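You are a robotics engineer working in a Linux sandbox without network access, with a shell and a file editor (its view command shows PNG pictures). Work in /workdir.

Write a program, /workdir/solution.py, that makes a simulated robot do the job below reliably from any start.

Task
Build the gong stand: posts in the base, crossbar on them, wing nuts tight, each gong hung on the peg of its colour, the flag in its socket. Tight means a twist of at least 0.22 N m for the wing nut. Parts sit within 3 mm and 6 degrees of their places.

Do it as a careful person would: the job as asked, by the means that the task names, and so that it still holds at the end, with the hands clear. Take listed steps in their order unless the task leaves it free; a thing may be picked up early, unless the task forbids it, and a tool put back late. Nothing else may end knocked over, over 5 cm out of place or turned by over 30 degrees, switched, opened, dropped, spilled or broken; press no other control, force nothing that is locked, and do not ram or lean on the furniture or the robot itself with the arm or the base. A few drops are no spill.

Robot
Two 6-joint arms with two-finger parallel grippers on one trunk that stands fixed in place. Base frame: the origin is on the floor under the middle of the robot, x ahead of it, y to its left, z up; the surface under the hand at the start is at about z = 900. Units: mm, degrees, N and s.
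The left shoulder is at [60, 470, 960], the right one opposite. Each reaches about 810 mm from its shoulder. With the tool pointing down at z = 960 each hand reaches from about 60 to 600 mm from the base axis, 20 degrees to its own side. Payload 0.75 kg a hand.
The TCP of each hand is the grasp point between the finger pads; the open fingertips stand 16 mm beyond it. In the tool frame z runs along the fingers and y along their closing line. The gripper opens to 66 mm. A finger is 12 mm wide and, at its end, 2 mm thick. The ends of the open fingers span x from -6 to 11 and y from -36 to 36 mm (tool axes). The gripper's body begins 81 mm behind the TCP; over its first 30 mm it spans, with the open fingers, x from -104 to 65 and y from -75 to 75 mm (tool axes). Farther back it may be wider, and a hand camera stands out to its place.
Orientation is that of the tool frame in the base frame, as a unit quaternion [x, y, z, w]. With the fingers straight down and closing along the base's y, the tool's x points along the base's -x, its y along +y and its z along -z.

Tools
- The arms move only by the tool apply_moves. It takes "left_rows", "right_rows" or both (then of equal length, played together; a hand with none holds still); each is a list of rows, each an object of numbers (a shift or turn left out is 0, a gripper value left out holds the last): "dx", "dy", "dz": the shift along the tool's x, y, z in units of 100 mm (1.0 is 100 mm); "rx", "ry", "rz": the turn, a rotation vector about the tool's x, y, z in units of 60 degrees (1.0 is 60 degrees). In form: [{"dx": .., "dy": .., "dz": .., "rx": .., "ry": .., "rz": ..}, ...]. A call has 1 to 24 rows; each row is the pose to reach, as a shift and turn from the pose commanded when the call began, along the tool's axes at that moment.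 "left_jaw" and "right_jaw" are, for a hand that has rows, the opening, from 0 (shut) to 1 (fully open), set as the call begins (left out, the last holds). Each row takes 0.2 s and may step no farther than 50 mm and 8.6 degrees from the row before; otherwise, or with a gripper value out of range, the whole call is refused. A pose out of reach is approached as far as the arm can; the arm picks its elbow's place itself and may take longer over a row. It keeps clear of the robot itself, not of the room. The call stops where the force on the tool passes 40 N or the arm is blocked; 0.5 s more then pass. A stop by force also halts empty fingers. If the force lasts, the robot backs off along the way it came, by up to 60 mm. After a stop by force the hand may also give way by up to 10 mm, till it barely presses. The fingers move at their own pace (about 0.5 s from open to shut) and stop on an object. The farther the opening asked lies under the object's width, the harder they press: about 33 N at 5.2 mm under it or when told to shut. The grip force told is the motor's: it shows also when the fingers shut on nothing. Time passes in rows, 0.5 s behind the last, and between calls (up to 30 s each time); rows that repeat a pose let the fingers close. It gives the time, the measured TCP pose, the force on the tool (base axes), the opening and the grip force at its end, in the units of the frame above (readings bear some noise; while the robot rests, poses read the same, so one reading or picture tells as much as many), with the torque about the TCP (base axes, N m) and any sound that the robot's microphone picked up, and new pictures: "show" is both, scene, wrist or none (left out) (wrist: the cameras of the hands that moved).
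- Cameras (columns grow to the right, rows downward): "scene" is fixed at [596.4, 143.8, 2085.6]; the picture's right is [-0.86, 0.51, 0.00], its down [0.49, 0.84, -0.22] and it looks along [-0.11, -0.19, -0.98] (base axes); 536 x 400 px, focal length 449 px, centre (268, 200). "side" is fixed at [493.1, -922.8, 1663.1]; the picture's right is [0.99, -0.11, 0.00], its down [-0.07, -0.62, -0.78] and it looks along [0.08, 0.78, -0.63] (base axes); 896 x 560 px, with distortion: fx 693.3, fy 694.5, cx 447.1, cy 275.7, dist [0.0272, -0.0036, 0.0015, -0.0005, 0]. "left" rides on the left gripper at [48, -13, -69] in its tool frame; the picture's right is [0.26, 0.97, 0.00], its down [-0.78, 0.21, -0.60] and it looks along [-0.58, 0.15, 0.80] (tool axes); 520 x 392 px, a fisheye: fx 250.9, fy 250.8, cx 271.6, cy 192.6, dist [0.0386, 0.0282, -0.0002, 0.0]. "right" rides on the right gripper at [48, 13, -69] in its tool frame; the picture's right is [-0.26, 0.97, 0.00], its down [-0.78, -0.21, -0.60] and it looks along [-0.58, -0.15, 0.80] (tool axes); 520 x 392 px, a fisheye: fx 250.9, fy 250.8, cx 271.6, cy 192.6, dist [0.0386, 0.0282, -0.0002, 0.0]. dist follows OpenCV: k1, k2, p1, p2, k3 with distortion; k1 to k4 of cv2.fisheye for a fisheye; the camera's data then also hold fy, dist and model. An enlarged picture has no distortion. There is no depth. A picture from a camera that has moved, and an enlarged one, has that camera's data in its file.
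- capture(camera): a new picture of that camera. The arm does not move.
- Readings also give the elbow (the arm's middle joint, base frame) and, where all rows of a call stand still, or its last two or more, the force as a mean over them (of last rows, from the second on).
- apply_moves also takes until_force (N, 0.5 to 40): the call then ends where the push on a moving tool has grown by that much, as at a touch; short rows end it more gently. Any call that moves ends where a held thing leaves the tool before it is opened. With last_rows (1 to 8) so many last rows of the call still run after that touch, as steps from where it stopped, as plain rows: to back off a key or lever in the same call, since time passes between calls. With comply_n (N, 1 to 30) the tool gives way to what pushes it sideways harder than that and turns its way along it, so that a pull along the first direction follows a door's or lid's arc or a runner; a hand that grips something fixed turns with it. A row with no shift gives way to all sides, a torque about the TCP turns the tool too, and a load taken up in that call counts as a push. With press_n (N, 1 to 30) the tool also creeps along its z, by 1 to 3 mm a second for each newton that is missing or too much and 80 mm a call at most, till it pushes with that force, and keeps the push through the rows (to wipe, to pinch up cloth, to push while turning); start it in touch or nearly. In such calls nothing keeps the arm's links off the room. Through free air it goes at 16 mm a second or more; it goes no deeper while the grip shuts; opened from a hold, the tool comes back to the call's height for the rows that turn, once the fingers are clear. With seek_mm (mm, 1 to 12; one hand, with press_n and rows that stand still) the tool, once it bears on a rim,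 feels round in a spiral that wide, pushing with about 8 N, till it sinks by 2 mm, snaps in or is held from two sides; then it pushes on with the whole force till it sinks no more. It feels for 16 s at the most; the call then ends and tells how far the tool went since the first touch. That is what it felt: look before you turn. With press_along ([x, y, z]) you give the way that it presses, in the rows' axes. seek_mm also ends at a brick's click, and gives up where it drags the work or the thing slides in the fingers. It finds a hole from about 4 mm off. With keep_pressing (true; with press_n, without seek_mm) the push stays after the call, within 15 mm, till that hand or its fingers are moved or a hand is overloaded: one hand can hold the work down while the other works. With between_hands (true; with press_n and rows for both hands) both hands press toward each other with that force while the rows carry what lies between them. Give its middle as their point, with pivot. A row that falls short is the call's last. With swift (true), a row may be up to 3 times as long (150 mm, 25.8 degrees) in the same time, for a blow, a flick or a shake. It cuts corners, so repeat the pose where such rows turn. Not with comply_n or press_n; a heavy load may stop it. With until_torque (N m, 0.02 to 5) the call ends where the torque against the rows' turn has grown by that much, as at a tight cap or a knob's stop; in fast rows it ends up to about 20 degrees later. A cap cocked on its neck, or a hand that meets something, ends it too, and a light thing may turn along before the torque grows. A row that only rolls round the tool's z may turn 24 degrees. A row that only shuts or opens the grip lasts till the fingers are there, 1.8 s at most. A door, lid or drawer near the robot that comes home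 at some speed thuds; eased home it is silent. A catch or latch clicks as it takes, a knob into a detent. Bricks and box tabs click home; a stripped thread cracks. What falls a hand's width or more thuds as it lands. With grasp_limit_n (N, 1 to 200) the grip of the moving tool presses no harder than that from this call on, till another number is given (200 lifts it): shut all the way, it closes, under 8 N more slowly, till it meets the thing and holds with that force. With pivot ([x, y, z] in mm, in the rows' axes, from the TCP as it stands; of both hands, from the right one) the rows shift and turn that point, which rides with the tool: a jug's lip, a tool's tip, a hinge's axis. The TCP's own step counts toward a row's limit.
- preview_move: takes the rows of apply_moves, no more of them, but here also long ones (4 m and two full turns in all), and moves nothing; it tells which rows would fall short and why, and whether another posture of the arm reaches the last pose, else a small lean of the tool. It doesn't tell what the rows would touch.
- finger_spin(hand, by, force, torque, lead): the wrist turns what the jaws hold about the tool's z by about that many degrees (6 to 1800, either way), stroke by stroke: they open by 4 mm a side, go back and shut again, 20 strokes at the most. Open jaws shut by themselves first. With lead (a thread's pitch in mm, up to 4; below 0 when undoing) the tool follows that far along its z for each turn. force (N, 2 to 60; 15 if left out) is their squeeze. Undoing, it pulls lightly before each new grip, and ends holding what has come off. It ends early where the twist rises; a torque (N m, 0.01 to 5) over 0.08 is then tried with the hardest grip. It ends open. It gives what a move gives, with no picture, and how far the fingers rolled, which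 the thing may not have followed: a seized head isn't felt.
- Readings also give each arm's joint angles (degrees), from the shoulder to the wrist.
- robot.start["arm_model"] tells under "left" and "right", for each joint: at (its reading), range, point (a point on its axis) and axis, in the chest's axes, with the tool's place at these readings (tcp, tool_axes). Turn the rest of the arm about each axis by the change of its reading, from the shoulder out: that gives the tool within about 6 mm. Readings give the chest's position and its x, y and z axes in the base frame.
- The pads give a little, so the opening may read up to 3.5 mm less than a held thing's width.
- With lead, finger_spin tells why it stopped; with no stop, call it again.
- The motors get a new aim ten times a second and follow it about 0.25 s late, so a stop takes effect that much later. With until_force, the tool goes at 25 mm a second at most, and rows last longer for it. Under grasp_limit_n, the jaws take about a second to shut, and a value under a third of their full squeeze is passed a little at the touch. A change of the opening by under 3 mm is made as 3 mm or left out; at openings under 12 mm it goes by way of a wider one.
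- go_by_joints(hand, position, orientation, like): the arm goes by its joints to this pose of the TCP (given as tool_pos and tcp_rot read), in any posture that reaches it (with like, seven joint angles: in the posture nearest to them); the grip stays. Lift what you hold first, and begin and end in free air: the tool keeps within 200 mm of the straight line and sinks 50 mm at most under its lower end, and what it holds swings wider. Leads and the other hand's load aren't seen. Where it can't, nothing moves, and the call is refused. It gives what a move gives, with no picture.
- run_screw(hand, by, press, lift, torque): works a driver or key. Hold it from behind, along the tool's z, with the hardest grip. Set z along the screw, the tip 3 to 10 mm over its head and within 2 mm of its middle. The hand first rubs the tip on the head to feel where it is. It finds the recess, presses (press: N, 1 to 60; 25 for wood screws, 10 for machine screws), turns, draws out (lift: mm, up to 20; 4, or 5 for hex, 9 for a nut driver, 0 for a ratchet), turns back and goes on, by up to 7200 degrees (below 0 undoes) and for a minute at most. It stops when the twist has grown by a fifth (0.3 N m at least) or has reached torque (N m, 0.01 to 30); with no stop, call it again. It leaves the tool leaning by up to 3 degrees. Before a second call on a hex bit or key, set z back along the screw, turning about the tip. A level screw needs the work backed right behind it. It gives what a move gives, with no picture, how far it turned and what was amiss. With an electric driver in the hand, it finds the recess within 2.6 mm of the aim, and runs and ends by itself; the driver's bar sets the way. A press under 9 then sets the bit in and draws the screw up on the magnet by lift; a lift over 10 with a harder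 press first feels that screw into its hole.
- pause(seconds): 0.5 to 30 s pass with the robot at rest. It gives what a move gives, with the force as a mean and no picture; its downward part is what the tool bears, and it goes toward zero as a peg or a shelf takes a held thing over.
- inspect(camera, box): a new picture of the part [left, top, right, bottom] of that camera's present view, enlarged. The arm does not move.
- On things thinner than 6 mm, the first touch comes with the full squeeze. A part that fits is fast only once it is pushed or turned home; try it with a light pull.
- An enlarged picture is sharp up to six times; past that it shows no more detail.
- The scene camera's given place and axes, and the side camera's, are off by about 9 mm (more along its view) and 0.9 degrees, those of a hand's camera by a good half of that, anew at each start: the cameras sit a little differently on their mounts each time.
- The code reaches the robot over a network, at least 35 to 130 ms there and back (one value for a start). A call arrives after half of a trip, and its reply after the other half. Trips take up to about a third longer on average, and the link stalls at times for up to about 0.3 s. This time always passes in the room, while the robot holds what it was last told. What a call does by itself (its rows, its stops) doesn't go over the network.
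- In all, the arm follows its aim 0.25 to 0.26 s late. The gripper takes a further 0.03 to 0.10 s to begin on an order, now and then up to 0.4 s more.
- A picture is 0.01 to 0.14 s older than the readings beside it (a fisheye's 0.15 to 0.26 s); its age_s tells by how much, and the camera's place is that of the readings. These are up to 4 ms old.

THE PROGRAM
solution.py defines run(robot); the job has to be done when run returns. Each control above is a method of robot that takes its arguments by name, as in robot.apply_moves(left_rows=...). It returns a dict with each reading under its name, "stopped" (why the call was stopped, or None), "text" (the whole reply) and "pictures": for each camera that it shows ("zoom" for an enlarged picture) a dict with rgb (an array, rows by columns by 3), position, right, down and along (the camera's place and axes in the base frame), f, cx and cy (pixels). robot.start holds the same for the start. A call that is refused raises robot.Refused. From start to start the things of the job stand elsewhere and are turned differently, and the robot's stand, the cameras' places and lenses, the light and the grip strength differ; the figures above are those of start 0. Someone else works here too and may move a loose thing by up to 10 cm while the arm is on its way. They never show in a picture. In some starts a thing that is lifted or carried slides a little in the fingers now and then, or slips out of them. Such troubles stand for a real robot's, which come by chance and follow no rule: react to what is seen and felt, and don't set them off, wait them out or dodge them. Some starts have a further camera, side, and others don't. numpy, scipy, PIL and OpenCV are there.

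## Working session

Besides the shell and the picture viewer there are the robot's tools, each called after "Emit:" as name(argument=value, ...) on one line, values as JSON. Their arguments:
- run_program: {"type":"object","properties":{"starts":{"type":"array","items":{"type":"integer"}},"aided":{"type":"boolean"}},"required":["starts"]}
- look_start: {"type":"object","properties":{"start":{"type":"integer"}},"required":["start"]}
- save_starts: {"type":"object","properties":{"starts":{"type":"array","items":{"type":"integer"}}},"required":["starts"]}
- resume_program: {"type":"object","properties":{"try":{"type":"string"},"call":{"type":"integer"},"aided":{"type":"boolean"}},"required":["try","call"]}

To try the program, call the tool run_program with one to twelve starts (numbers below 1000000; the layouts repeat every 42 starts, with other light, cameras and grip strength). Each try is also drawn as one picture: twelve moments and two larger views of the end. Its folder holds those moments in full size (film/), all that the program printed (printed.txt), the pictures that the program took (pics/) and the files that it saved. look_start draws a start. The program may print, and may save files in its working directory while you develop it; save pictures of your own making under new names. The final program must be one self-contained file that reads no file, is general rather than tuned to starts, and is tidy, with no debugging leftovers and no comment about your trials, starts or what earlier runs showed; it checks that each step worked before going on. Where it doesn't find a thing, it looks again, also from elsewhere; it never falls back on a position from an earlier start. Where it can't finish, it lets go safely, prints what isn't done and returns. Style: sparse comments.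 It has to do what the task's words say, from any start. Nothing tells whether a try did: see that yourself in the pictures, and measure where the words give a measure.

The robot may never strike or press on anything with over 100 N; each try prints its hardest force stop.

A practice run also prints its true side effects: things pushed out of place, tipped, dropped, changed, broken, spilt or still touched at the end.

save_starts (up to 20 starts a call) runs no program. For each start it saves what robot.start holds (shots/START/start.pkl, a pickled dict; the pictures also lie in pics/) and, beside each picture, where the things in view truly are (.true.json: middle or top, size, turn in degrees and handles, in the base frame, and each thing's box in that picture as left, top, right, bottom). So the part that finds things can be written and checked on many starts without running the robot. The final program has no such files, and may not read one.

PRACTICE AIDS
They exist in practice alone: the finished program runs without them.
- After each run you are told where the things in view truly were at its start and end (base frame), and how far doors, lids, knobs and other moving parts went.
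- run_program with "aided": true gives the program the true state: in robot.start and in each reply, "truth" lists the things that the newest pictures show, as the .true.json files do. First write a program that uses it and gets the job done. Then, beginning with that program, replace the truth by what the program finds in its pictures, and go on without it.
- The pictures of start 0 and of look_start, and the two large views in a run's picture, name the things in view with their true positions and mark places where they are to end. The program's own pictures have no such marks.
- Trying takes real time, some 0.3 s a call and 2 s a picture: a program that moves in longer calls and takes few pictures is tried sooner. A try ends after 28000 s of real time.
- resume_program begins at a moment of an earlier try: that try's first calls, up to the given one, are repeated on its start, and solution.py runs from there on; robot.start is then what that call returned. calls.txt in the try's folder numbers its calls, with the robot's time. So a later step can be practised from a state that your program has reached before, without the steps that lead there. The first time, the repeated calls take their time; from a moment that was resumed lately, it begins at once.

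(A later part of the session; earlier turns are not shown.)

```bash
cd /workdir/src; cat s00_geom.py s10_shape.py s15_parts.py
```

```text
"""Builds the gong stand with two soft arms, guided by edge models fitted to the pictures."""
import collections
import copy
import functools
import itertools
import operator

import cv2
import numpy as np
from scipy.optimize import linear_sum_assignment
from scipy.spatial import ConvexHull
from scipy.spatial.transform import Rotation

X, Y, Z = np.eye(3)
RNG = np.random.default_rng(0)


class Trouble(Exception):
    pass


class Lost(Trouble):
    def __init__(self, thing):
        super().__init__("the %s is not where it was thought to be" % thing.name)
        self.thing = thing


class Slipped(Trouble):
    def __init__(self, arm):
        super().__init__("the %s slipped from the %s hand" % (arm.held.name, arm.name))
        self.arm = arm


# ---------------------------------------------------------------- geometry

def unit(v):
    v = np.asarray(v, float)
    return v / np.maximum(np.linalg.norm(v, axis=-1, keepdims=True), 1e-9)


def norm(v):
    return float(np.linalg.norm(v))


def rot(axis, degrees=1.0):
    return cv2.Rodrigues(np.radians(degrees) * np.asarray(axis, float))[0]


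def rotvec(R):
    return Rotation.from_matrix(R).as_rotvec(degrees=True)


def pose(p=(0, 0, 0), R=None):
    T = np.eye(4)
    T[:3, 3] = p
    if R is not None:
        T[:3, :3] = R
    return T


def flat_pose(x, y, z, yaw):
    return pose((x, y, z), rot(Z, yaw))


def inv(T):
    return pose(-T[:3, :3].T @ T[:3, 3], T[:3, :3].T)


def at(T, points):
    return np.asarray(points, float) @ T[:3, :3].T + T[:3, 3]


def shifted(T, shift):
    return pose(T[:3, 3] + shift, T[:3, :3])


def backed(W, distance):
    return W @ pose((0, 0, -distance))


def twist(d, pivot):
    """The rigid move that shifts the pivot by d[:3] and turns about it by d[3:] degrees."""
    R = rot(d[3:])
    return pose(pivot + d[:3] - R @ pivot, R)


def untwist(T, pivot):
    return np.r_[at(T, pivot) - pivot, rotvec(T[:3, :3])]


def between(A, B, share):
    return twist(share * untwist(B @ inv(A), A[:3, 3]), A[:3, 3]) @ A


def yaw_of(v):
    return float(np.degrees(np.arctan2(v[1], v[0])))


def angle(a, b):
    return float(np.degrees(np.arccos(np.clip(unit(a) @ unit(b), -1, 1))))


def frame(z, y):
    z = unit(z)
    x = unit(np.cross(y, z))
    return np.c_[x, np.cross(z, x), z]


def skew(v):
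    return np.array([[0, -v[2], v[1]], [v[2], 0, -v[0]], [-v[1], v[0], 0]])


def box_points(*sides):
    return np.array(list(itertools.product(*sides)), float)


def half_spaces(points):
    return np.unique(ConvexHull(points).equations.round(4), axis=0)


# ---------------------------------------------------------------- shapes

class Shape:
    """Edge samples (point, tangent, two face normals, length, shade), round flanks and convex solids.

    Shade -1 marks the outline of a dark part, +1 the rim of a dark hole.
    """

    def __init__(self):
        self.edges, self.flanks, self.hulls, self.solids, self.bounds = np.zeros((0, 14)), [], [], [], []

    def edge(self, a, b, n1, n2, shade=0, trim=0.0):
        length = norm(b - a) - 2 * trim
        count = max(2, round(length / (2 if length < 40 else 4)))
        way = unit(b - a)
        rows = [np.r_[a + way * (trim + (i + .5) * length / count), way, n1, n2, length / count, shade]
                for i in range(count)]
        self.edges = np.vstack([self.edges, rows])

    def solid(self, points):
        self.hulls.append(np.array(points, float))
        self.solids.append(half_spaces(points))
        centre = np.mean(points, 0)
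        self.bounds.append((centre, np.linalg.norm(points - centre, axis=1).max()))

    def prism(self, outline, z0, z1, T=np.eye(4), shade=0, trim=.5, skip=(), sharp=True, solid=True):
        R, n = T[:3, :3], len(outline)
        low, top = (at(T, [(x, y, z) for x, y in outline]) for z in (z0, z1))
        out = [unit(np.cross(low[(i + 1) % n] - low[i], R @ Z)) for i in range(n)]
        for i in range(n):
            if i in skip:
                continue
            self.edge(top[i], top[(i + 1) % n], out[i], R @ Z, shade, trim)
            self.edge(low[i], low[(i + 1) % n], out[i], -R @ Z, shade, trim)
            if sharp and (i - 1) % n not in skip and out[i] @ out[i - 1] < .8:
                self.edge(low[i], top[i], out[i], out[i - 1], shade)
        if solid:
            self.solid(np.r_[low, top])

    def block(self, sx, sy, z0, z1, x=0.0, **how):
        outline = [(x - sx / 2, -sy / 2), (x + sx / 2, -sy / 2), (x + sx / 2, sy / 2), (x - sx / 2, sy / 2)]
        self.prism(outline, z0, z1, **how)

    def square_hole(self, side, centre):
        for k in range(4):
            out, way = rot(Z, 90 * k) @ X, rot(Z, 90 * k) @ Y
            self.edge(centre + (out - way) * side / 2, centre + (out + way) * side / 2, Z, Z, 1, .5)

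    def ring(self, radius, z, T, slopes, shade=0):
        """A circle round T's z axis; slopes are the two faces' normals as (radial, axial)."""
        count = int(np.clip(radius * 4, 12, 28))
        for k in range(count):
            R = T[:3, :3] @ rot(Z, 360 * k / count)
            n1, n2 = (R @ unit((r, 0, a)) for r, a in slopes)
            row = np.r_[T[:3, 3] + R @ (radius, 0, z), R @ Y, n1, n2, 2 * np.pi * radius / count, shade]
            self.edges = np.vstack([self.edges, row])

    def round_hole(self, radius, z, T=np.eye(4), facing=1, shade=1):
        self.ring(radius, z, T, [(0, facing)] * 2, shade)

    def lathe(self, profile, T=np.eye(4), foot=True, top=True):
        slopes = [(0, -1)] + [(b[1] - a[1], a[0] - b[0]) for a, b in zip(profile, profile[1:])] + [(0, 1)]
        for i, (r, z) in enumerate(profile):
            if (i or foot) and (i < len(profile) - 1 or top):
                self.ring(r, z, T, slopes[i:i + 2])
        for a, b in zip(profile, profile[1:]):
            if b[1] - a[1] > 1.5:
                self.flanks.append((T, a, b))
        turn = np.arange(10) * np.pi / 5
        self.solid(at(T, [(r * np.cos(t), r * np.sin(t), z) for r, z in profile for t in turn]))

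    def seen_from(self, eye):
        """Rows of point, tangent, length and the sign of the step in brightness to the tangent's side."""
        e = self.edges
        look = unit(eye - e[:, :3])
        f1, f2 = (e[:, 6:9] * look).sum(1), (e[:, 9:12] * look).sum(1)
        side = np.sign((np.cross(e[:, 3:6], look) * (e[:, 6:9] + e[:, 9:12])).sum(1))
        sign = np.where(e[:, 13] > 0, 1, np.where((e[:, 13] < 0) & (f1 * f2 < 0), side, 0))
        rows = [np.c_[e[:, :6], e[:, 12], sign][np.maximum(f1, f2) > .1]]
        for T, (r0, z0), (r1, z1) in self.flanks:
            local = at(inv(T), eye)
            lean = (r0 + (r1 - r0) * (local[2] - z0) / (z1 - z0)) / max(norm(local[:2]), 1e-6)
            if abs(lean) < .95:
                count = max(2, round((z1 - z0) / 2))
                for way in (-1, 1):
                    t = np.arctan2(local[1], local[0]) + way * np.arccos(lean)
                    a, b = at(T, [(r * np.cos(t), r * np.sin(t), z) for r, z in ((r0, z0), (r1, z1))])
                    points = a + (np.arange(count)[:, None] + .5) / count * (b - a)
                    rows.append(np.c_[points, np.tile(np.r_[unit(b - a), norm(b - a) / count, 0], (count, 1))])
        return np.vstack(rows)

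    def hides(self, eye, points, grow=-.35):
        hidden = np.zeros(len(points), bool)
        if not len(points):
            return hidden
        middle = points.mean(0)
        way, far = unit(middle - eye), norm(middle - eye)
        wide = np.linalg.norm(points - middle, axis=1).max()
        for planes, (centre, radius) in zip(self.solids, self.bounds):
            along = np.clip((centre - eye) @ way, 0, far)
            if norm(eye + along * way - centre) > radius + wide + 1:
                continue
            start = planes[:, :3] @ eye + planes[:, 3] - grow
            rate = (points - eye) @ planes[:, :3].T
            cut = -start / np.where(np.abs(rate) < 1e-9, 1e-9, rate)
            enter = np.where(rate < 0, cut, 0).max(1)
            hidden |= enter < np.minimum(np.where(rate >= 0, cut, 1).min(1), 1)
        return hidden


# ---------------------------------------------------------------- the parts

COLOURS = ("white", "yellow", "orange", "red", "green", "blue")
TINTS = np.array([(.95, .95, 1), (.9, .75, .2), (.95, .45, .15), (.75, .18, .2), (.25, .6, .35), (.2, .35, .8)])
GONG_WIDTH = dict(zip(COLOURS, (42, 38, 34, 30, 27, 24)))
PEGS = (-102, -55, -12, 28, 66, 103)
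GONG_SLOTS = [pose((x, y, 5)) for x in (-58, 0, 58) for y in (-38, 38)]
SPAN = 135
SHOULDER = 112
UPRIGHT = pose(R=rot(X, 90))


def base_shape():
    s = Shape()
    s.block(299.4, 79.6, 0, 7.4, shade=-1, trim=4, sharp=False)
    for x in (-SPAN, SPAN):
        s.block(27.4, 27.4, 7.4, 33.8, x, trim=2)
        s.square_hole(16.7, np.array([x, 0, 34]))
    return s


def bar_shape():
    s = Shape()
    s.block(299.6, 17.8, 0, 13.7, shade=-1, trim=2)
    for x in (-SPAN, SPAN):
        s.round_hole(3.6, 14, pose((x, 0, 0)))
        s.round_hole(3.6, 0, pose((x, 0, 0)), -1)
    s.lathe([(7.9, 14), (7.9, 27.3)])
    s.round_hole(4.4, 27.3)
    for x in PEGS:
        T = pose((x, -9, 7), rot(X, 90))
        s.lathe([(6.5, 0), (6.5, 11)], T)
        s.lathe([(2.5, 11), (2.5, 20.5)], T, foot=False, top=False)
        s.lathe([(4, 21), (1.5, 26)], T)
    return s


def post_shape():
    s = Shape()
    s.block(16, 16, 2, 112)
    s.lathe([(3, 112), (3, 137), (2, 138)])
    return s


def gong_shape(colour):
    s, w = Shape(), GONG_WIDTH[colour] / 2
    top = 2 * w + 33
    s.prism([(-w, 0), (w, 0), (w, 2 * w), (9.9, 2 * w), (9.9, top), (-9.9, top), (-9.9, 2 * w), (-w, 2 * w)],
            -2, 2, UPRIGHT, trim=1.5, sharp=False, solid=False)
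    s.solid(box_points((-w, w), (-2, 2), (0, 2 * w)))
    s.solid(box_points((-10, 10), (-2, 2), (0, top)))
    for face in (-1, 1):
        s.round_hole(5.75, 2 * face, pose((0, 0, top - 17), rot(X, 90)), face, 0)
    return s


def nut_shape():
    s = Shape()
    s.lathe([(8.5, .2), (8.5, 11.8)])
    s.round_hole(3.3, 11.4)
    s.round_hole(3.3, .6, facing=-1)
    for turn in (0, 180):
        s.prism([(8, 2.9), (15.8, 8.1), (17.8, 20.6), (12.5, 22.7), (8, 12.5)], -1.95, 1.95,
                pose(R=rot(Z, turn)) @ UPRIGHT, trim=1, skip=(4,), sharp=False)
    return s


def flag_shape():
    s = Shape()
    s.lathe([(2.5, 0), (4, 2), (4, 14)], top=False)
    s.lathe([(6, 14), (6, 40.2), (2, 44)], top=False)
    s.lathe([(2, 44), (2, 75)], foot=False)
    s.prism([(2, 50), (36.2, 62), (2, 74.4)], -.75, .75, UPRIGHT, skip=(2,), sharp=False)
    return s


def holder_shape(sx, sy, sz):
    s = Shape()
    s.block(sx, sy, 0, sz, trim=6, sharp=False)
    return s


def finger_shape(side):
    s, flip = Shape(), np.array([1, side, 1])
    s.edge(flip * (9.4, 0, 16), flip * (-.3, 0, 16), -side * Y, Z, -1, .7)
    s.edge(flip * (-.3, 0, 16), flip * (-22.9, 6.1, -48), -side * Y, -X, -1, 1)
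    s.edge(flip * (9.4, 2.6, 16), flip * (17.8, 19.85, -25), flip * (1, -.5, 0), flip * (0, 1, .5), -1, 1)
    s.solid(flip * [(9.4, 0, 16), (-.3, 0, 16), (9.4, 2.6, 16), (-.3, 2.6, 16), (21, 26, -40), (21, 5, -40),
                    (-27, 7, -60), (-27, 33, -60)])
    s.solid(flip * [(21, 5, -37), (21, 28, -37), (31, 5, -43), (31, 30, -43), (35, 6, -58), (35, 33, -58),
                    (-27, 7, -60), (-27, 33, -60), (-27, 7, -81), (-27, 33, -81), (35, 7, -81), (35, 33, -81)])
    return s


FINGERS = {side: finger_shape(side) for side in (-1, 1)}


def fingers_at(T, width):
    return [(shape, T @ pose((0, side * width / 2, 0))) for side, shape in FINGERS.items()]
```

```bash
cd /workdir/src; cat s20_view.py s25_space.py s30_chain.py s35_world.py
```

```text
# ---------------------------------------------------------------- pictures and fitting

class View:
    """A picture and the pose of its camera."""

    def __init__(self, picture, T=None):
        self.rgb = np.ascontiguousarray(picture["rgb"], np.uint8)
        self.height, self.width = self.rgb.shape[:2]
        self.focal = np.array([picture["f"], picture.get("fy", picture["f"])])
        self.centre = np.array([picture["cx"], picture["cy"]]) - .5
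        self.dist = picture["dist"] if picture.get("model") == "fisheye" else None
        axes = np.c_[picture["right"], picture["down"], picture["along"]]
        self.told = pose(picture["position"], Rotation.from_matrix(axes).as_matrix())
        self.T = self.told if T is None else T
        self.image = cv2.GaussianBlur(self.rgb.astype(np.float32), (0, 0), .7)
        self.maps = {}

    def shrunk(self, k):
        if k == 1:
            return self
        small = copy.copy(self)
        small.width, small.height, small.maps = self.width // k, self.height // k, {}
        small.focal, small.centre = self.focal / k, (self.centre + .5) / k - .5
        whole = self.rgb[:small.height * k, :small.width * k].astype(np.float32)
        small.image = cv2.GaussianBlur(cv2.resize(whole, (small.width, small.height), interpolation=cv2.INTER_AREA),
                                       (0, 0), .6)
        return small

    def scale(self, point):
        """Pixels to the millimetre there."""
        p = at(inv(self.T), point)
        return self.focal[0] / max(p[2] if self.dist is None else norm(p), 20)

    def pixels(self, points):
        p = at(inv(self.T), points)
        if self.dist is None:
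            return p[..., :2] / np.maximum(p[..., 2:], 1e-3) * self.focal + self.centre
        r = np.maximum(np.linalg.norm(p[..., :2], axis=-1, keepdims=True), 1e-9)
        t = np.arctan2(r, p[..., 2:])
        bent = t * (1 + sum(k * t ** (2 * i + 2) for i, k in enumerate(self.dist)))
        return p[..., :2] / r * bent * self.focal + self.centre

    def inside(self, uv, margin=3):
        ok = (uv >= margin).all(-1) & (uv < (self.width - 1 - margin, self.height - 1 - margin)).all(-1)
        return ok if self.dist is None else ok & (np.linalg.norm((uv - self.centre) / self.focal, axis=-1) < 1.08)

    def sample(self, uv, image=None):
        grid = uv.reshape(len(uv), -1, 2).astype(np.float32)
        image = self.image if image is None else image
        out = cv2.remap(image, grid[..., 0], grid[..., 1], cv2.INTER_LINEAR, borderMode=cv2.BORDER_REPLICATE)
        return out.reshape(*uv.shape[:-1], -1)

    def edge_maps(self, slack):
        """Edge strength by direction (16 signed, then 8 unsigned), spread over slack pixels."""
        if 0 not in self.maps:
            gx, gy = (cv2.Sobel(self.image, cv2.CV_32F, *d, scale=1 / 8) for d in ((1, 0), (0, 1)))
            level = cv2.blur(self.image.mean(2), (5, 5)) + 40
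            whole = np.sqrt((gx ** 2 + gy ** 2).mean(2)) + 1e-3
            power = (whole / level) ** 2
            power = power / (power + .03 ** 2)
            signed, plain = [], []
            for k in range(8):
                along = gx * np.cos(k * np.pi / 8) + gy * np.sin(k * np.pi / 8)
                plain.append(power * ((along ** 2).mean(2) / whole ** 2) ** 4)
                signed.append(along.mean(2) > 0)
            self.maps[0] = np.array([m * s for m, s in zip(plain, signed)]
                                    + [m * ~s for m, s in zip(plain, signed)] + plain, np.float32)
        if slack not in self.maps:
            disc = cv2.getStructuringElement(cv2.MORPH_ELLIPSE, (slack // 2 * 2 + 1,) * 2)
            self.maps[slack] = np.array([cv2.GaussianBlur(cv2.dilate(m, disc), (0, 0), slack * .6)
                                         for m in self.maps[0]])
        return self.maps[slack]


class Outline:
    """The visible edge samples of placed shapes in a view, and how they shift with a twist about the pivot."""

    def __init__(self, view, placed, others, pivot):
        eye, rows = view.T[:3, 3], []
        for shape, T in placed:
            r = shape.seen_from(at(inv(T), eye))
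            rows.append(np.c_[at(T, r[:, :3]), r[:, 3:6] @ T[:3, :3].T, r[:, 6:]])
        self.keep = np.zeros(sum(map(len, rows)), bool)
        rows = np.vstack(rows)
        index = np.flatnonzero(view.inside(view.pixels(rows[:, :3])) & ((rows[:, :3] - eye) @ view.T[:3, 2] > 10))
        for shapes, grow in ((placed, -.35), (others, .3)):
            for shape, T in shapes:
                index = index[~shape.hides(at(inv(T), eye), at(inv(T), rows[index, :3]), grow)]
        self.keep[index] = True
        rows = rows[index]
        self.view, self.points, self.sign = view, rows[:, :3], rows[:, 7]
        self.uv = view.pixels(self.points)
        slide = np.stack([view.pixels(self.points + .05 * a) - self.uv for a in (X, Y, Z)], -1) / .05
        tangent = np.einsum("nij,nj->ni", slide, rows[:, 3:6])
        self.normal = unit(tangent)[:, ::-1] * (-1, 1)
        self.weight = np.minimum(np.linalg.norm(tangent, axis=1) * rows[:, 6] / 4, 1)
        arm = np.radians(self.points - pivot)
        self.jac = np.concatenate([slide, np.cross(arm[:, None], slide)], 2)

    def scores(self, twists, slack):
        maps = self.view.edge_maps(slack)
        pick = np.arange(0, len(self.uv), len(self.uv) // 350 + 1)
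        towards = self.normal[pick] * np.where(self.sign[pick] < 0, -1, 1)[:, None]
        way = np.round(np.arctan2(towards[:, 1], towards[:, 0]) * 8 / np.pi).astype(int) % 16
        way = np.where(self.sign[pick] == 0, 16 + way % 8, way)
        u, v = ((self.uv[pick, k] + .5).astype(np.float32) + (twists @ self.jac[pick, k].T).astype(np.float32)
                for k in (0, 1))
        u, v = np.clip(u, 0, self.view.width - 1).astype(int), np.clip(v, 0, self.view.height - 1).astype(int)
        return maps[way, v, u] @ self.weight[pick] / self.weight[pick].sum()

    def match(self, reach):
        """Per sample, the offset along its normal to the most likely edge, and that edge's strength."""
        steps = np.arange(-np.ceil(reach) - 2, np.ceil(reach) + 2.1, .5)
        line = self.uv[:, None] + steps[None, :, None] * self.normal[:, None]
        side = self.normal[:, None, ::-1] * (1, -1)
        values = sum(self.view.sample(line + k * side) for k in (-1, 0, 1)) / 3
        rise = values[:, 2:] - values[:, :-2]
        power = np.sqrt((rise ** 2).mean(2))
        contrast = (power / (values[:, 1:-1].mean(2) + 40))[:, 1:-1]
        right = (rise.mean(2) * self.sign[:, None] >= 0)[:, 1:-1]
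        before, here, after = power[:, :-2], power[:, 1:-1], power[:, 2:]
        offset = steps[2:-2] + .25 * (before - after) / np.minimum(before - 2 * here + after, -1e-6)
        peak = (here >= before) & (here > after) & right
        strength = np.where(peak, contrast ** 2 / (contrast ** 2 + .025 ** 2), 0)
        offset = np.where(peak, offset, 0)
        best = (strength * (contrast + .1) * np.exp(-.5 * (offset / (.6 * reach)) ** 2)).argmax(1)
        rows = np.arange(len(best))
        return offset[rows, best], strength[rows, best]


class Fit:
    """Moves placed shapes as one body, within a prior spread, till their edges lie on those in the view."""

    def __init__(self, view, placed, cov, pivot, others=()):
        self.placed, self.others, self.pivot = placed, others, pivot
        self.root = np.linalg.cholesky(cov + 1e-6 * np.eye(6))
        self.prior = np.linalg.inv(self.root @ self.root.T)
        self.d, self.quality, self.support, self.info = np.zeros(6), 0.0, 0.0, np.zeros((6, 6))
        line = self.outline(view, self.d)
        if len(line.uv) < 8:
            return
        doubt = np.sqrt(((line.jac @ self.root) ** 2).sum((1, 2)).mean())
        shrink = int(np.clip(min(doubt / 7, np.ptp(line.uv, axis=0).max() / 45), 1, 4))
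        small = view.shrunk(shrink)
        starts = [self.d] + (self.search(small) if doubt > 1.5 else [])
        best = max((self.refine(small, d) for d in starts), key=lambda result: result[0])
        if shrink > 1:
            best = self.refine(view, best[1])
        _, self.d, self.quality, self.support, self.info = best

    def outline(self, view, d):
        move = twist(d, self.pivot)
        return Outline(view, [(shape, move @ T) for shape, T in self.placed], self.others, self.pivot + d[:3])

    def search(self, view):
        line = self.outline(view, np.zeros(6))
        if len(line.uv) < 8:
            return []
        shift = line.jac @ self.root
        gains, axes = np.linalg.eigh(np.einsum("nij,nik->jk", shift, shift) / len(shift))
        gains = np.sqrt(np.maximum(gains, 1e-9))
        slack = next((s for s in (1, 2, 4) if np.prod(np.maximum(3 * gains / s, 1)) < 3000), 8)
        trials = np.r_[np.zeros((1, 6)), RNG.normal(size=(4000, 6))]
        while True:
            scores = line.scores(trials @ self.root.T, slack) - .004 * (trials ** 2).sum(1)
            order, best = np.argsort(-scores), []
            while len(order) and len(best) < (12 if slack > 1 else 3):
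                best.append(trials[order[0]])
                order = order[np.linalg.norm((trials[order] - best[-1]) @ axes * gains, axis=1) > 1.5 * slack]
            if slack == 1:
                return [self.root @ b for b in best]
            jitter = RNG.normal(size=(len(best), 200, 6)) * np.minimum(.7 * slack / gains, .7)
            trials = np.r_[best, (np.array(best)[:, None] + jitter @ axes.T).reshape(-1, 6)]
            slack //= 2

    def refine(self, view, d):
        for reach in (4, 3, 2.5, 2):
            line = self.outline(view, d)
            if len(line.uv) < 8:
                return -1.0, d, 0.0, 0.0, np.zeros((6, 6))
            offset, strength = line.match(reach)
            jac, step = np.einsum("ni,nij->nj", line.normal, line.jac), np.zeros(6)
            for _ in range(4):
                trust = line.weight * strength / (1 + ((offset - jac @ step) / (.4 * reach)) ** 2) ** 2
                info = (jac.T * trust) @ jac
                step = np.linalg.solve(info + self.prior, (jac.T * trust) @ offset - self.prior @ d)
            d = untwist(twist(step, self.pivot + d[:3]) @ twist(d, self.pivot), self.pivot)
        slack = max(.9, .25 * view.scale(self.pivot))
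        support = float((line.weight * strength) @ np.exp(-.5 * ((offset - jac @ step) / slack) ** 2))
        quality = support / line.weight.sum()
        return quality - .004 * d @ self.prior @ d, d, quality, support, info

    def measurement(self, view):
        """Rows and values of unit noise; edges err together, so only a few count as independent."""
        gain = min(10 / max(self.support, 1), .5) / (.3 + .2 * view.scale(self.pivot)) ** 2
        sizes, axes = np.linalg.eigh(self.info)
        sizes, axes = sizes[sizes > 1e-6], axes[:, sizes > 1e-6]
        return (axes * np.sqrt(gain * sizes)).T, axes.T @ (self.info + self.prior) @ self.d * np.sqrt(gain / sizes)
# ---------------------------------------------------------------- clearance

def box(x, y, z, T=np.eye(4)):
    low, high = np.array([x, y, z], float).T
    return T @ pose((low + high) / 2), (high - low) / 2


def skin(boxes, step):
    """Points on the faces of boxes."""
    points = []
    for T, half in boxes:
        grid = box_points(*(np.linspace(-h, h, int(np.ceil(2 * h / step)) + 1) for h in half))
        points.append(at(T, grid[(np.abs(grid) > half - 1e-6).any(1)]))
    return np.vstack(points)


def box_distance(local, half):
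    out = np.abs(local) - half
    return np.sqrt((np.maximum(out, 0) ** 2).sum(-1)) + np.minimum(out.max(-1), 0)


def placed_boxes(boxes, T):
    return [(T @ B, half) for B, half in boxes]


class Cloud:
    """Surface points, each with the room that it asks for, in bunches that speed up the test against boxes."""

    FAR = 15.0

    def __init__(self, points, radius):
        bunches, todo = [], [np.c_[points, np.broadcast_to(radius, len(points))]]
        while todo:
            p = todo.pop()
            if len(p) <= 24:
                bunches.append(np.resize(p, (24, 4)))
            else:
                todo += np.array_split(p[p[:, np.ptp(p[:, :3], axis=0).argmax()].argsort()], 2)
        self.bunches = np.array(bunches)
        self.centres = self.bunches[..., :3].mean(1)
        self.bounds = (np.linalg.norm(self.bunches[..., :3] - self.centres[:, None], axis=2)
                       + self.bunches[..., 3]).max(1)

    def gaps(self, poses, boxes):
        """The least gap to the boxes at each pose, up to FAR."""
        poses = np.reshape(poses, (-1, 4, 4))
        gaps = np.full(len(poses), self.FAR)
        if not boxes or not len(poses):
            return gaps
        halves = np.array([half for _, half in boxes])
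        local = np.linalg.inv(np.array([T for T, _ in boxes])) @ poses[:, None]
        middle = self.centres.mean(0)
        whole = (np.linalg.norm(self.centres - middle, axis=1) + self.bounds).max()
        m, b = np.nonzero(box_distance(local[..., :3, :3] @ middle + local[..., :3, 3], halves) < whole + self.FAR)
        R, t = local[m, b, :3, :3].swapaxes(1, 2), local[m, b, None, :3, 3]
        k, g = np.nonzero(box_distance(self.centres @ R + t, halves[b, None]) < self.bounds + self.FAR)
        near = box_distance(self.bunches[g, :, :3] @ R[k] + t[k], halves[b[k], None]) - self.bunches[g, :, 3]
        np.minimum.at(gaps, m[k], near.min(1))
        return gaps


HAND = [box((-30, 32), (-76, 76), (-100, -80)), box((-26, 26), (-28, 28), (-225, -100)),
        box((-23, 23), (-22, 22), (-14, 14), pose((-81, 0, -111), rot(Y, 25))),
        box((-62, -26), (-16, 16), (-140, -108)), box((32, 68), (-26, 26), (-94, -60))]
FOREARM = [box((-35, 35), (-35, 35), (-40, 310))]
FOREARM_CLOUD = Cloud(np.outer(np.arange(-20, 311, 22), Z), 48)
# Rows of z, least and most x, inner and outer y of a finger
FINGER = np.array([(16, -.3, 9.4, 0, 2.6), (-25, -14.8, 17.8, 3.8, 20), (-43, -21, 31, 5, 30),
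                   (-60, -27, 35, 6, 33), (-80, -27, 35, 7, 33)])
FINGER_LEVELS = np.array([16, 12.5, 9, 5, 1, -4, -10, -17, -25, -34, -43, -52, -61, -70, -80])


def finger_section(z):
    return [np.interp(-z, -FINGER[:, 0], FINGER[:, k]) for k in range(1, 5)]


def hand_boxes(width):
    boxes = list(HAND)
    for front, back in zip(FINGER_LEVELS[::2], FINGER_LEVELS[2::2]):
        x0, x1, _, outer = finger_section(.3 * front + .7 * back)
        y = width / 2 + np.array([finger_section(front)[2], outer])
        boxes += [box((x0, x1), y, (back, front)), box((x0, x1), -y[::-1], (back, front))]
    return boxes


@functools.lru_cache(None)
def hand_cloud(width):
    points = [skin(HAND, 13)]
    for z in FINGER_LEVELS:
        x0, x1, inner, outer = finger_section(z)
        for side in (-1, 1):
            points.append(box_points(np.linspace(x0, x1, 4 if z > -20 else 6),
                                     side * (width / 2 + np.linspace(inner, outer, 2 if z > 0 else 3)), [z]))
    points = np.vstack(points)
    return Cloud(points, np.interp(points[:, 2], (-80, -25, 12), (5, 2, 0)))
# ---------------------------------------------------------------- arm kinematics

def turns(axis, degrees):
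    c, s = np.cos(np.radians(degrees)), np.sin(np.radians(degrees))
    i, j = (axis + 1) % 3, (axis + 2) % 3
    R = np.zeros(np.shape(degrees) + (3, 3))
    R[..., axis, axis], R[..., i, i], R[..., j, j], R[..., j, i], R[..., i, j] = 1, c, c, s, -s
    return R


def tool_reading(reply, name):
    return pose(reply[name + "_tool_pos"], Rotation.from_quat(reply[name + "_tcp_rot"]).as_matrix())


class Chain:
    """Waist, shoulder, elbow and a spherical wrist, seen from the shoulder; all angles zero is straight up."""

    USED = [0, 1, 3, 4, 5, 6]

    def __init__(self, model):
        point, axis, read = (np.array(model[key], float)[self.USED] for key in ("point", "axis", "at"))
        self.shoulder = point[1]
        self.upper, self.fore, self.hand = (norm(b - a) for a, b in
                                            ((point[1], point[2]), (point[2], point[4]), (point[4], model["tcp"])))
        tool = pose(model["tcp"] - self.shoulder, Rotation.from_matrix(np.transpose(model["tool_axes"])).as_matrix())
        q = min(self.solve(tool)[0], key=lambda q: abs(abs(q[3]) - abs(read[3])))
        self.sign = np.sign((self.axes(q)[0] * axis).sum(1))
        self.zero = q - self.sign * read
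        self.low, self.high = np.sort(np.array(model["range"])[self.USED].T * self.sign + self.zero, 0)

    def links(self, q):
        """The elbow, the wrist, the forearm's axes and the tool's pose."""
        q = np.moveaxis(np.asarray(q, float), -1, 0)
        waist = turns(2, q[0])
        forearm = waist @ turns(1, q[1] + q[2])
        elbow = (waist @ turns(1, q[1]))[..., 2] * self.upper
        wrist = elbow + forearm[..., 2] * self.fore
        T = np.zeros(q.shape[1:] + (4, 4))
        T[..., :3, :3] = forearm @ turns(2, q[3]) @ turns(1, q[4]) @ turns(2, q[5])
        T[..., :3, 3], T[..., 3, 3] = wrist + T[..., :3, 2] * self.hand, 1
        return elbow, wrist, forearm, T

    def tool(self, q):
        return self.links(q)[3]

    def axes(self, q):
        elbow, wrist, forearm, T = self.links(q)
        return (np.array([Z, forearm[:, 1], forearm[:, 1], forearm[:, 2], forearm @ turns(2, q[3])[:, 1], T[:3, 2]]),
                np.array([0 * Z, 0 * Z, elbow, wrist, wrist, wrist]))

    def jacobian(self, q):
        """The tool's twist in its own axes for a degree of each joint."""
        (axes, points), T = self.axes(q), self.tool(q)
        return np.r_[T[:3, :3].T @ np.radians(np.cross(axes, T[:3, 3] - points)).T, T[:3, :3].T @ axes.T]

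    def solve(self, T):
        """Both wrist postures for each pose, and how many millimetres of reach are to spare."""
        wrist = T[..., :3, 3] - self.hand * T[..., :3, 2]
        far, a, b = np.linalg.norm(wrist, axis=-1), self.upper, self.fore
        bend = np.arccos(np.clip((far ** 2 - a * a - b * b) / (2 * a * b), -1, 1))
        lean = np.arccos(wrist[..., 2] / far) - np.arctan2(b * np.sin(bend), a + b * np.cos(bend))
        arm = np.degrees([np.arctan2(wrist[..., 1], wrist[..., 0]), lean, bend])
        M = np.swapaxes(turns(2, arm[0]) @ turns(1, arm[1] + arm[2]), -1, -2) @ T[..., :3, :3]
        both = [[*arm, *np.degrees([np.arctan2(s * M[..., 1, 2], s * M[..., 0, 2]),
                                    s * np.arccos(np.clip(M[..., 2, 2], -1, 1)),
                                    np.arctan2(s * M[..., 2, 1], -s * M[..., 2, 0])])] for s in (1, -1)]
        return np.moveaxis(np.array(both), (0, 1), (-2, -1)), a + b - far

    def nearest(self, T, like):
        both = like + (self.solve(T)[0] - like + 180) % 360 - 180
        return both[np.abs(both - like).sum(1).argmin()]
# ---------------------------------------------------------------- what is known of the world

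def carry(T, pivot):
    """Turns a twist in T's own axes into one in the world's axes about the pivot."""
    R = T[:3, :3]
    return np.block([[R, np.radians(skew(T[:3, 3] - pivot) @ R)], [0 * R, R]])


class Beliefs:
    """A Kalman filter over the errors of all frames: cameras, arms and things."""

    def __init__(self):
        self.frames, self.cov = [], np.zeros((0, 0))

    def effect(self, a, b, pivot):
        return a.effect(pivot) - (b.effect(pivot) if b else 0)

    def spread(self, a, b, pivot):
        H = self.effect(a, b, pivot)
        return H @ self.cov @ H.T

    def learn(self, a, b, pivot, rows, values, noise, gate=np.inf):
        """Takes in that rows times a's twist against b equals the values, unless that is too much of a surprise."""
        H = rows @ self.effect(a, b, pivot)
        link = self.cov @ H.T
        weigh = np.linalg.inv(H @ link + noise)
        if values @ weigh @ values > gate:
            return False
        self.cov = self.cov - link @ weigh @ link.T
        self.cov = (self.cov + self.cov.T) / 2
        errors = link @ weigh @ values
        for frame_ in self.frames:
            frame_.nudge(errors[frame_.slot])
        return True

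    def tell(self, a, b, W, sigmas):
        """Takes in that a lies at W against b, to within sigmas along and about W's axes."""
        rows = np.linalg.inv(carry(W, W[:3, 3]))
        self.learn(a, b, W[:3, 3], rows, rows @ untwist(W @ inv(a.W), W[:3, 3]), np.diag(np.square(sigmas)))


class Frame:
    def __init__(self, beliefs, T, sigmas, parent=None):
        self.beliefs, self.T, self.parent = beliefs, T, parent
        self.slot = slice(len(beliefs.cov), len(beliefs.cov) + 6)
        beliefs.cov = np.pad(beliefs.cov, (0, 6))
        beliefs.cov[self.slot, self.slot] = np.diag(np.square(sigmas))
        beliefs.frames.append(self)

    @property
    def W(self):
        return self.parent.W @ self.T if self.parent else self.T

    def own_effect(self, pivot):
        return carry(self.W, pivot)

    def effect(self, pivot):
        H = self.parent.effect(pivot) if self.parent else np.zeros((6, len(self.beliefs.cov)))
        H[:, self.slot] += self.own_effect(pivot)
        return H

    def nudge(self, d):
        self.T = self.T @ twist(d, 0 * Z)

    def fade(self, keep):
        self.beliefs.cov[self.slot] *= keep
        self.beliefs.cov[:, self.slot] *= keep

    def loosen(self, sigmas, about=None):
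        """Adds doubt along and about the axes of a world pose, or the frame's own."""
        about = self.W if about is None else about
        A = np.linalg.solve(carry(self.W, about[:3, 3]), carry(about, about[:3, 3]))
        self.beliefs.cov[self.slot, self.slot] += (A * np.square(sigmas)) @ A.T

    def attach(self, parent):
        W, A = self.W, np.eye(len(self.beliefs.cov))
        A[self.slot] = np.linalg.solve(carry(W, W[:3, 3]), self.beliefs.effect(self, parent, W[:3, 3]))
        self.beliefs.cov = A @ self.beliefs.cov @ A.T
        self.parent, self.T = parent, inv(parent.W) @ W if parent else W

    def put(self, W, sigmas, parent=None, about=None):
        self.parent, self.T = parent, inv(parent.W) @ W if parent else W
        self.fade(0)
        self.loosen(sigmas, about)

    def rides_on(self, other):
        return self is other or (self.parent is not None and self.parent.rides_on(other))


class Marker:
    """A pose that is fixed on a frame."""

    def __init__(self, on, T):
        self.W, self.effect = on.W @ T, on.effect


class Joints(Frame):
    """The pose that the joint readings give, with the errors of their zeros."""

    def __init__(self, beliefs, chain, parent):
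        super().__init__(beliefs, np.eye(4), (1, 1, 1, 2.5, 2.5, 2.5), parent)
        self.chain, self.read, self.offset = chain, np.zeros(6), np.zeros(6)

    def own_effect(self, pivot):
        return carry(self.W, pivot) @ self.chain.jacobian(self.read + self.offset)

    def nudge(self, d):
        self.offset = self.offset + d
        self.T = self.chain.tool(self.read + self.offset)
```

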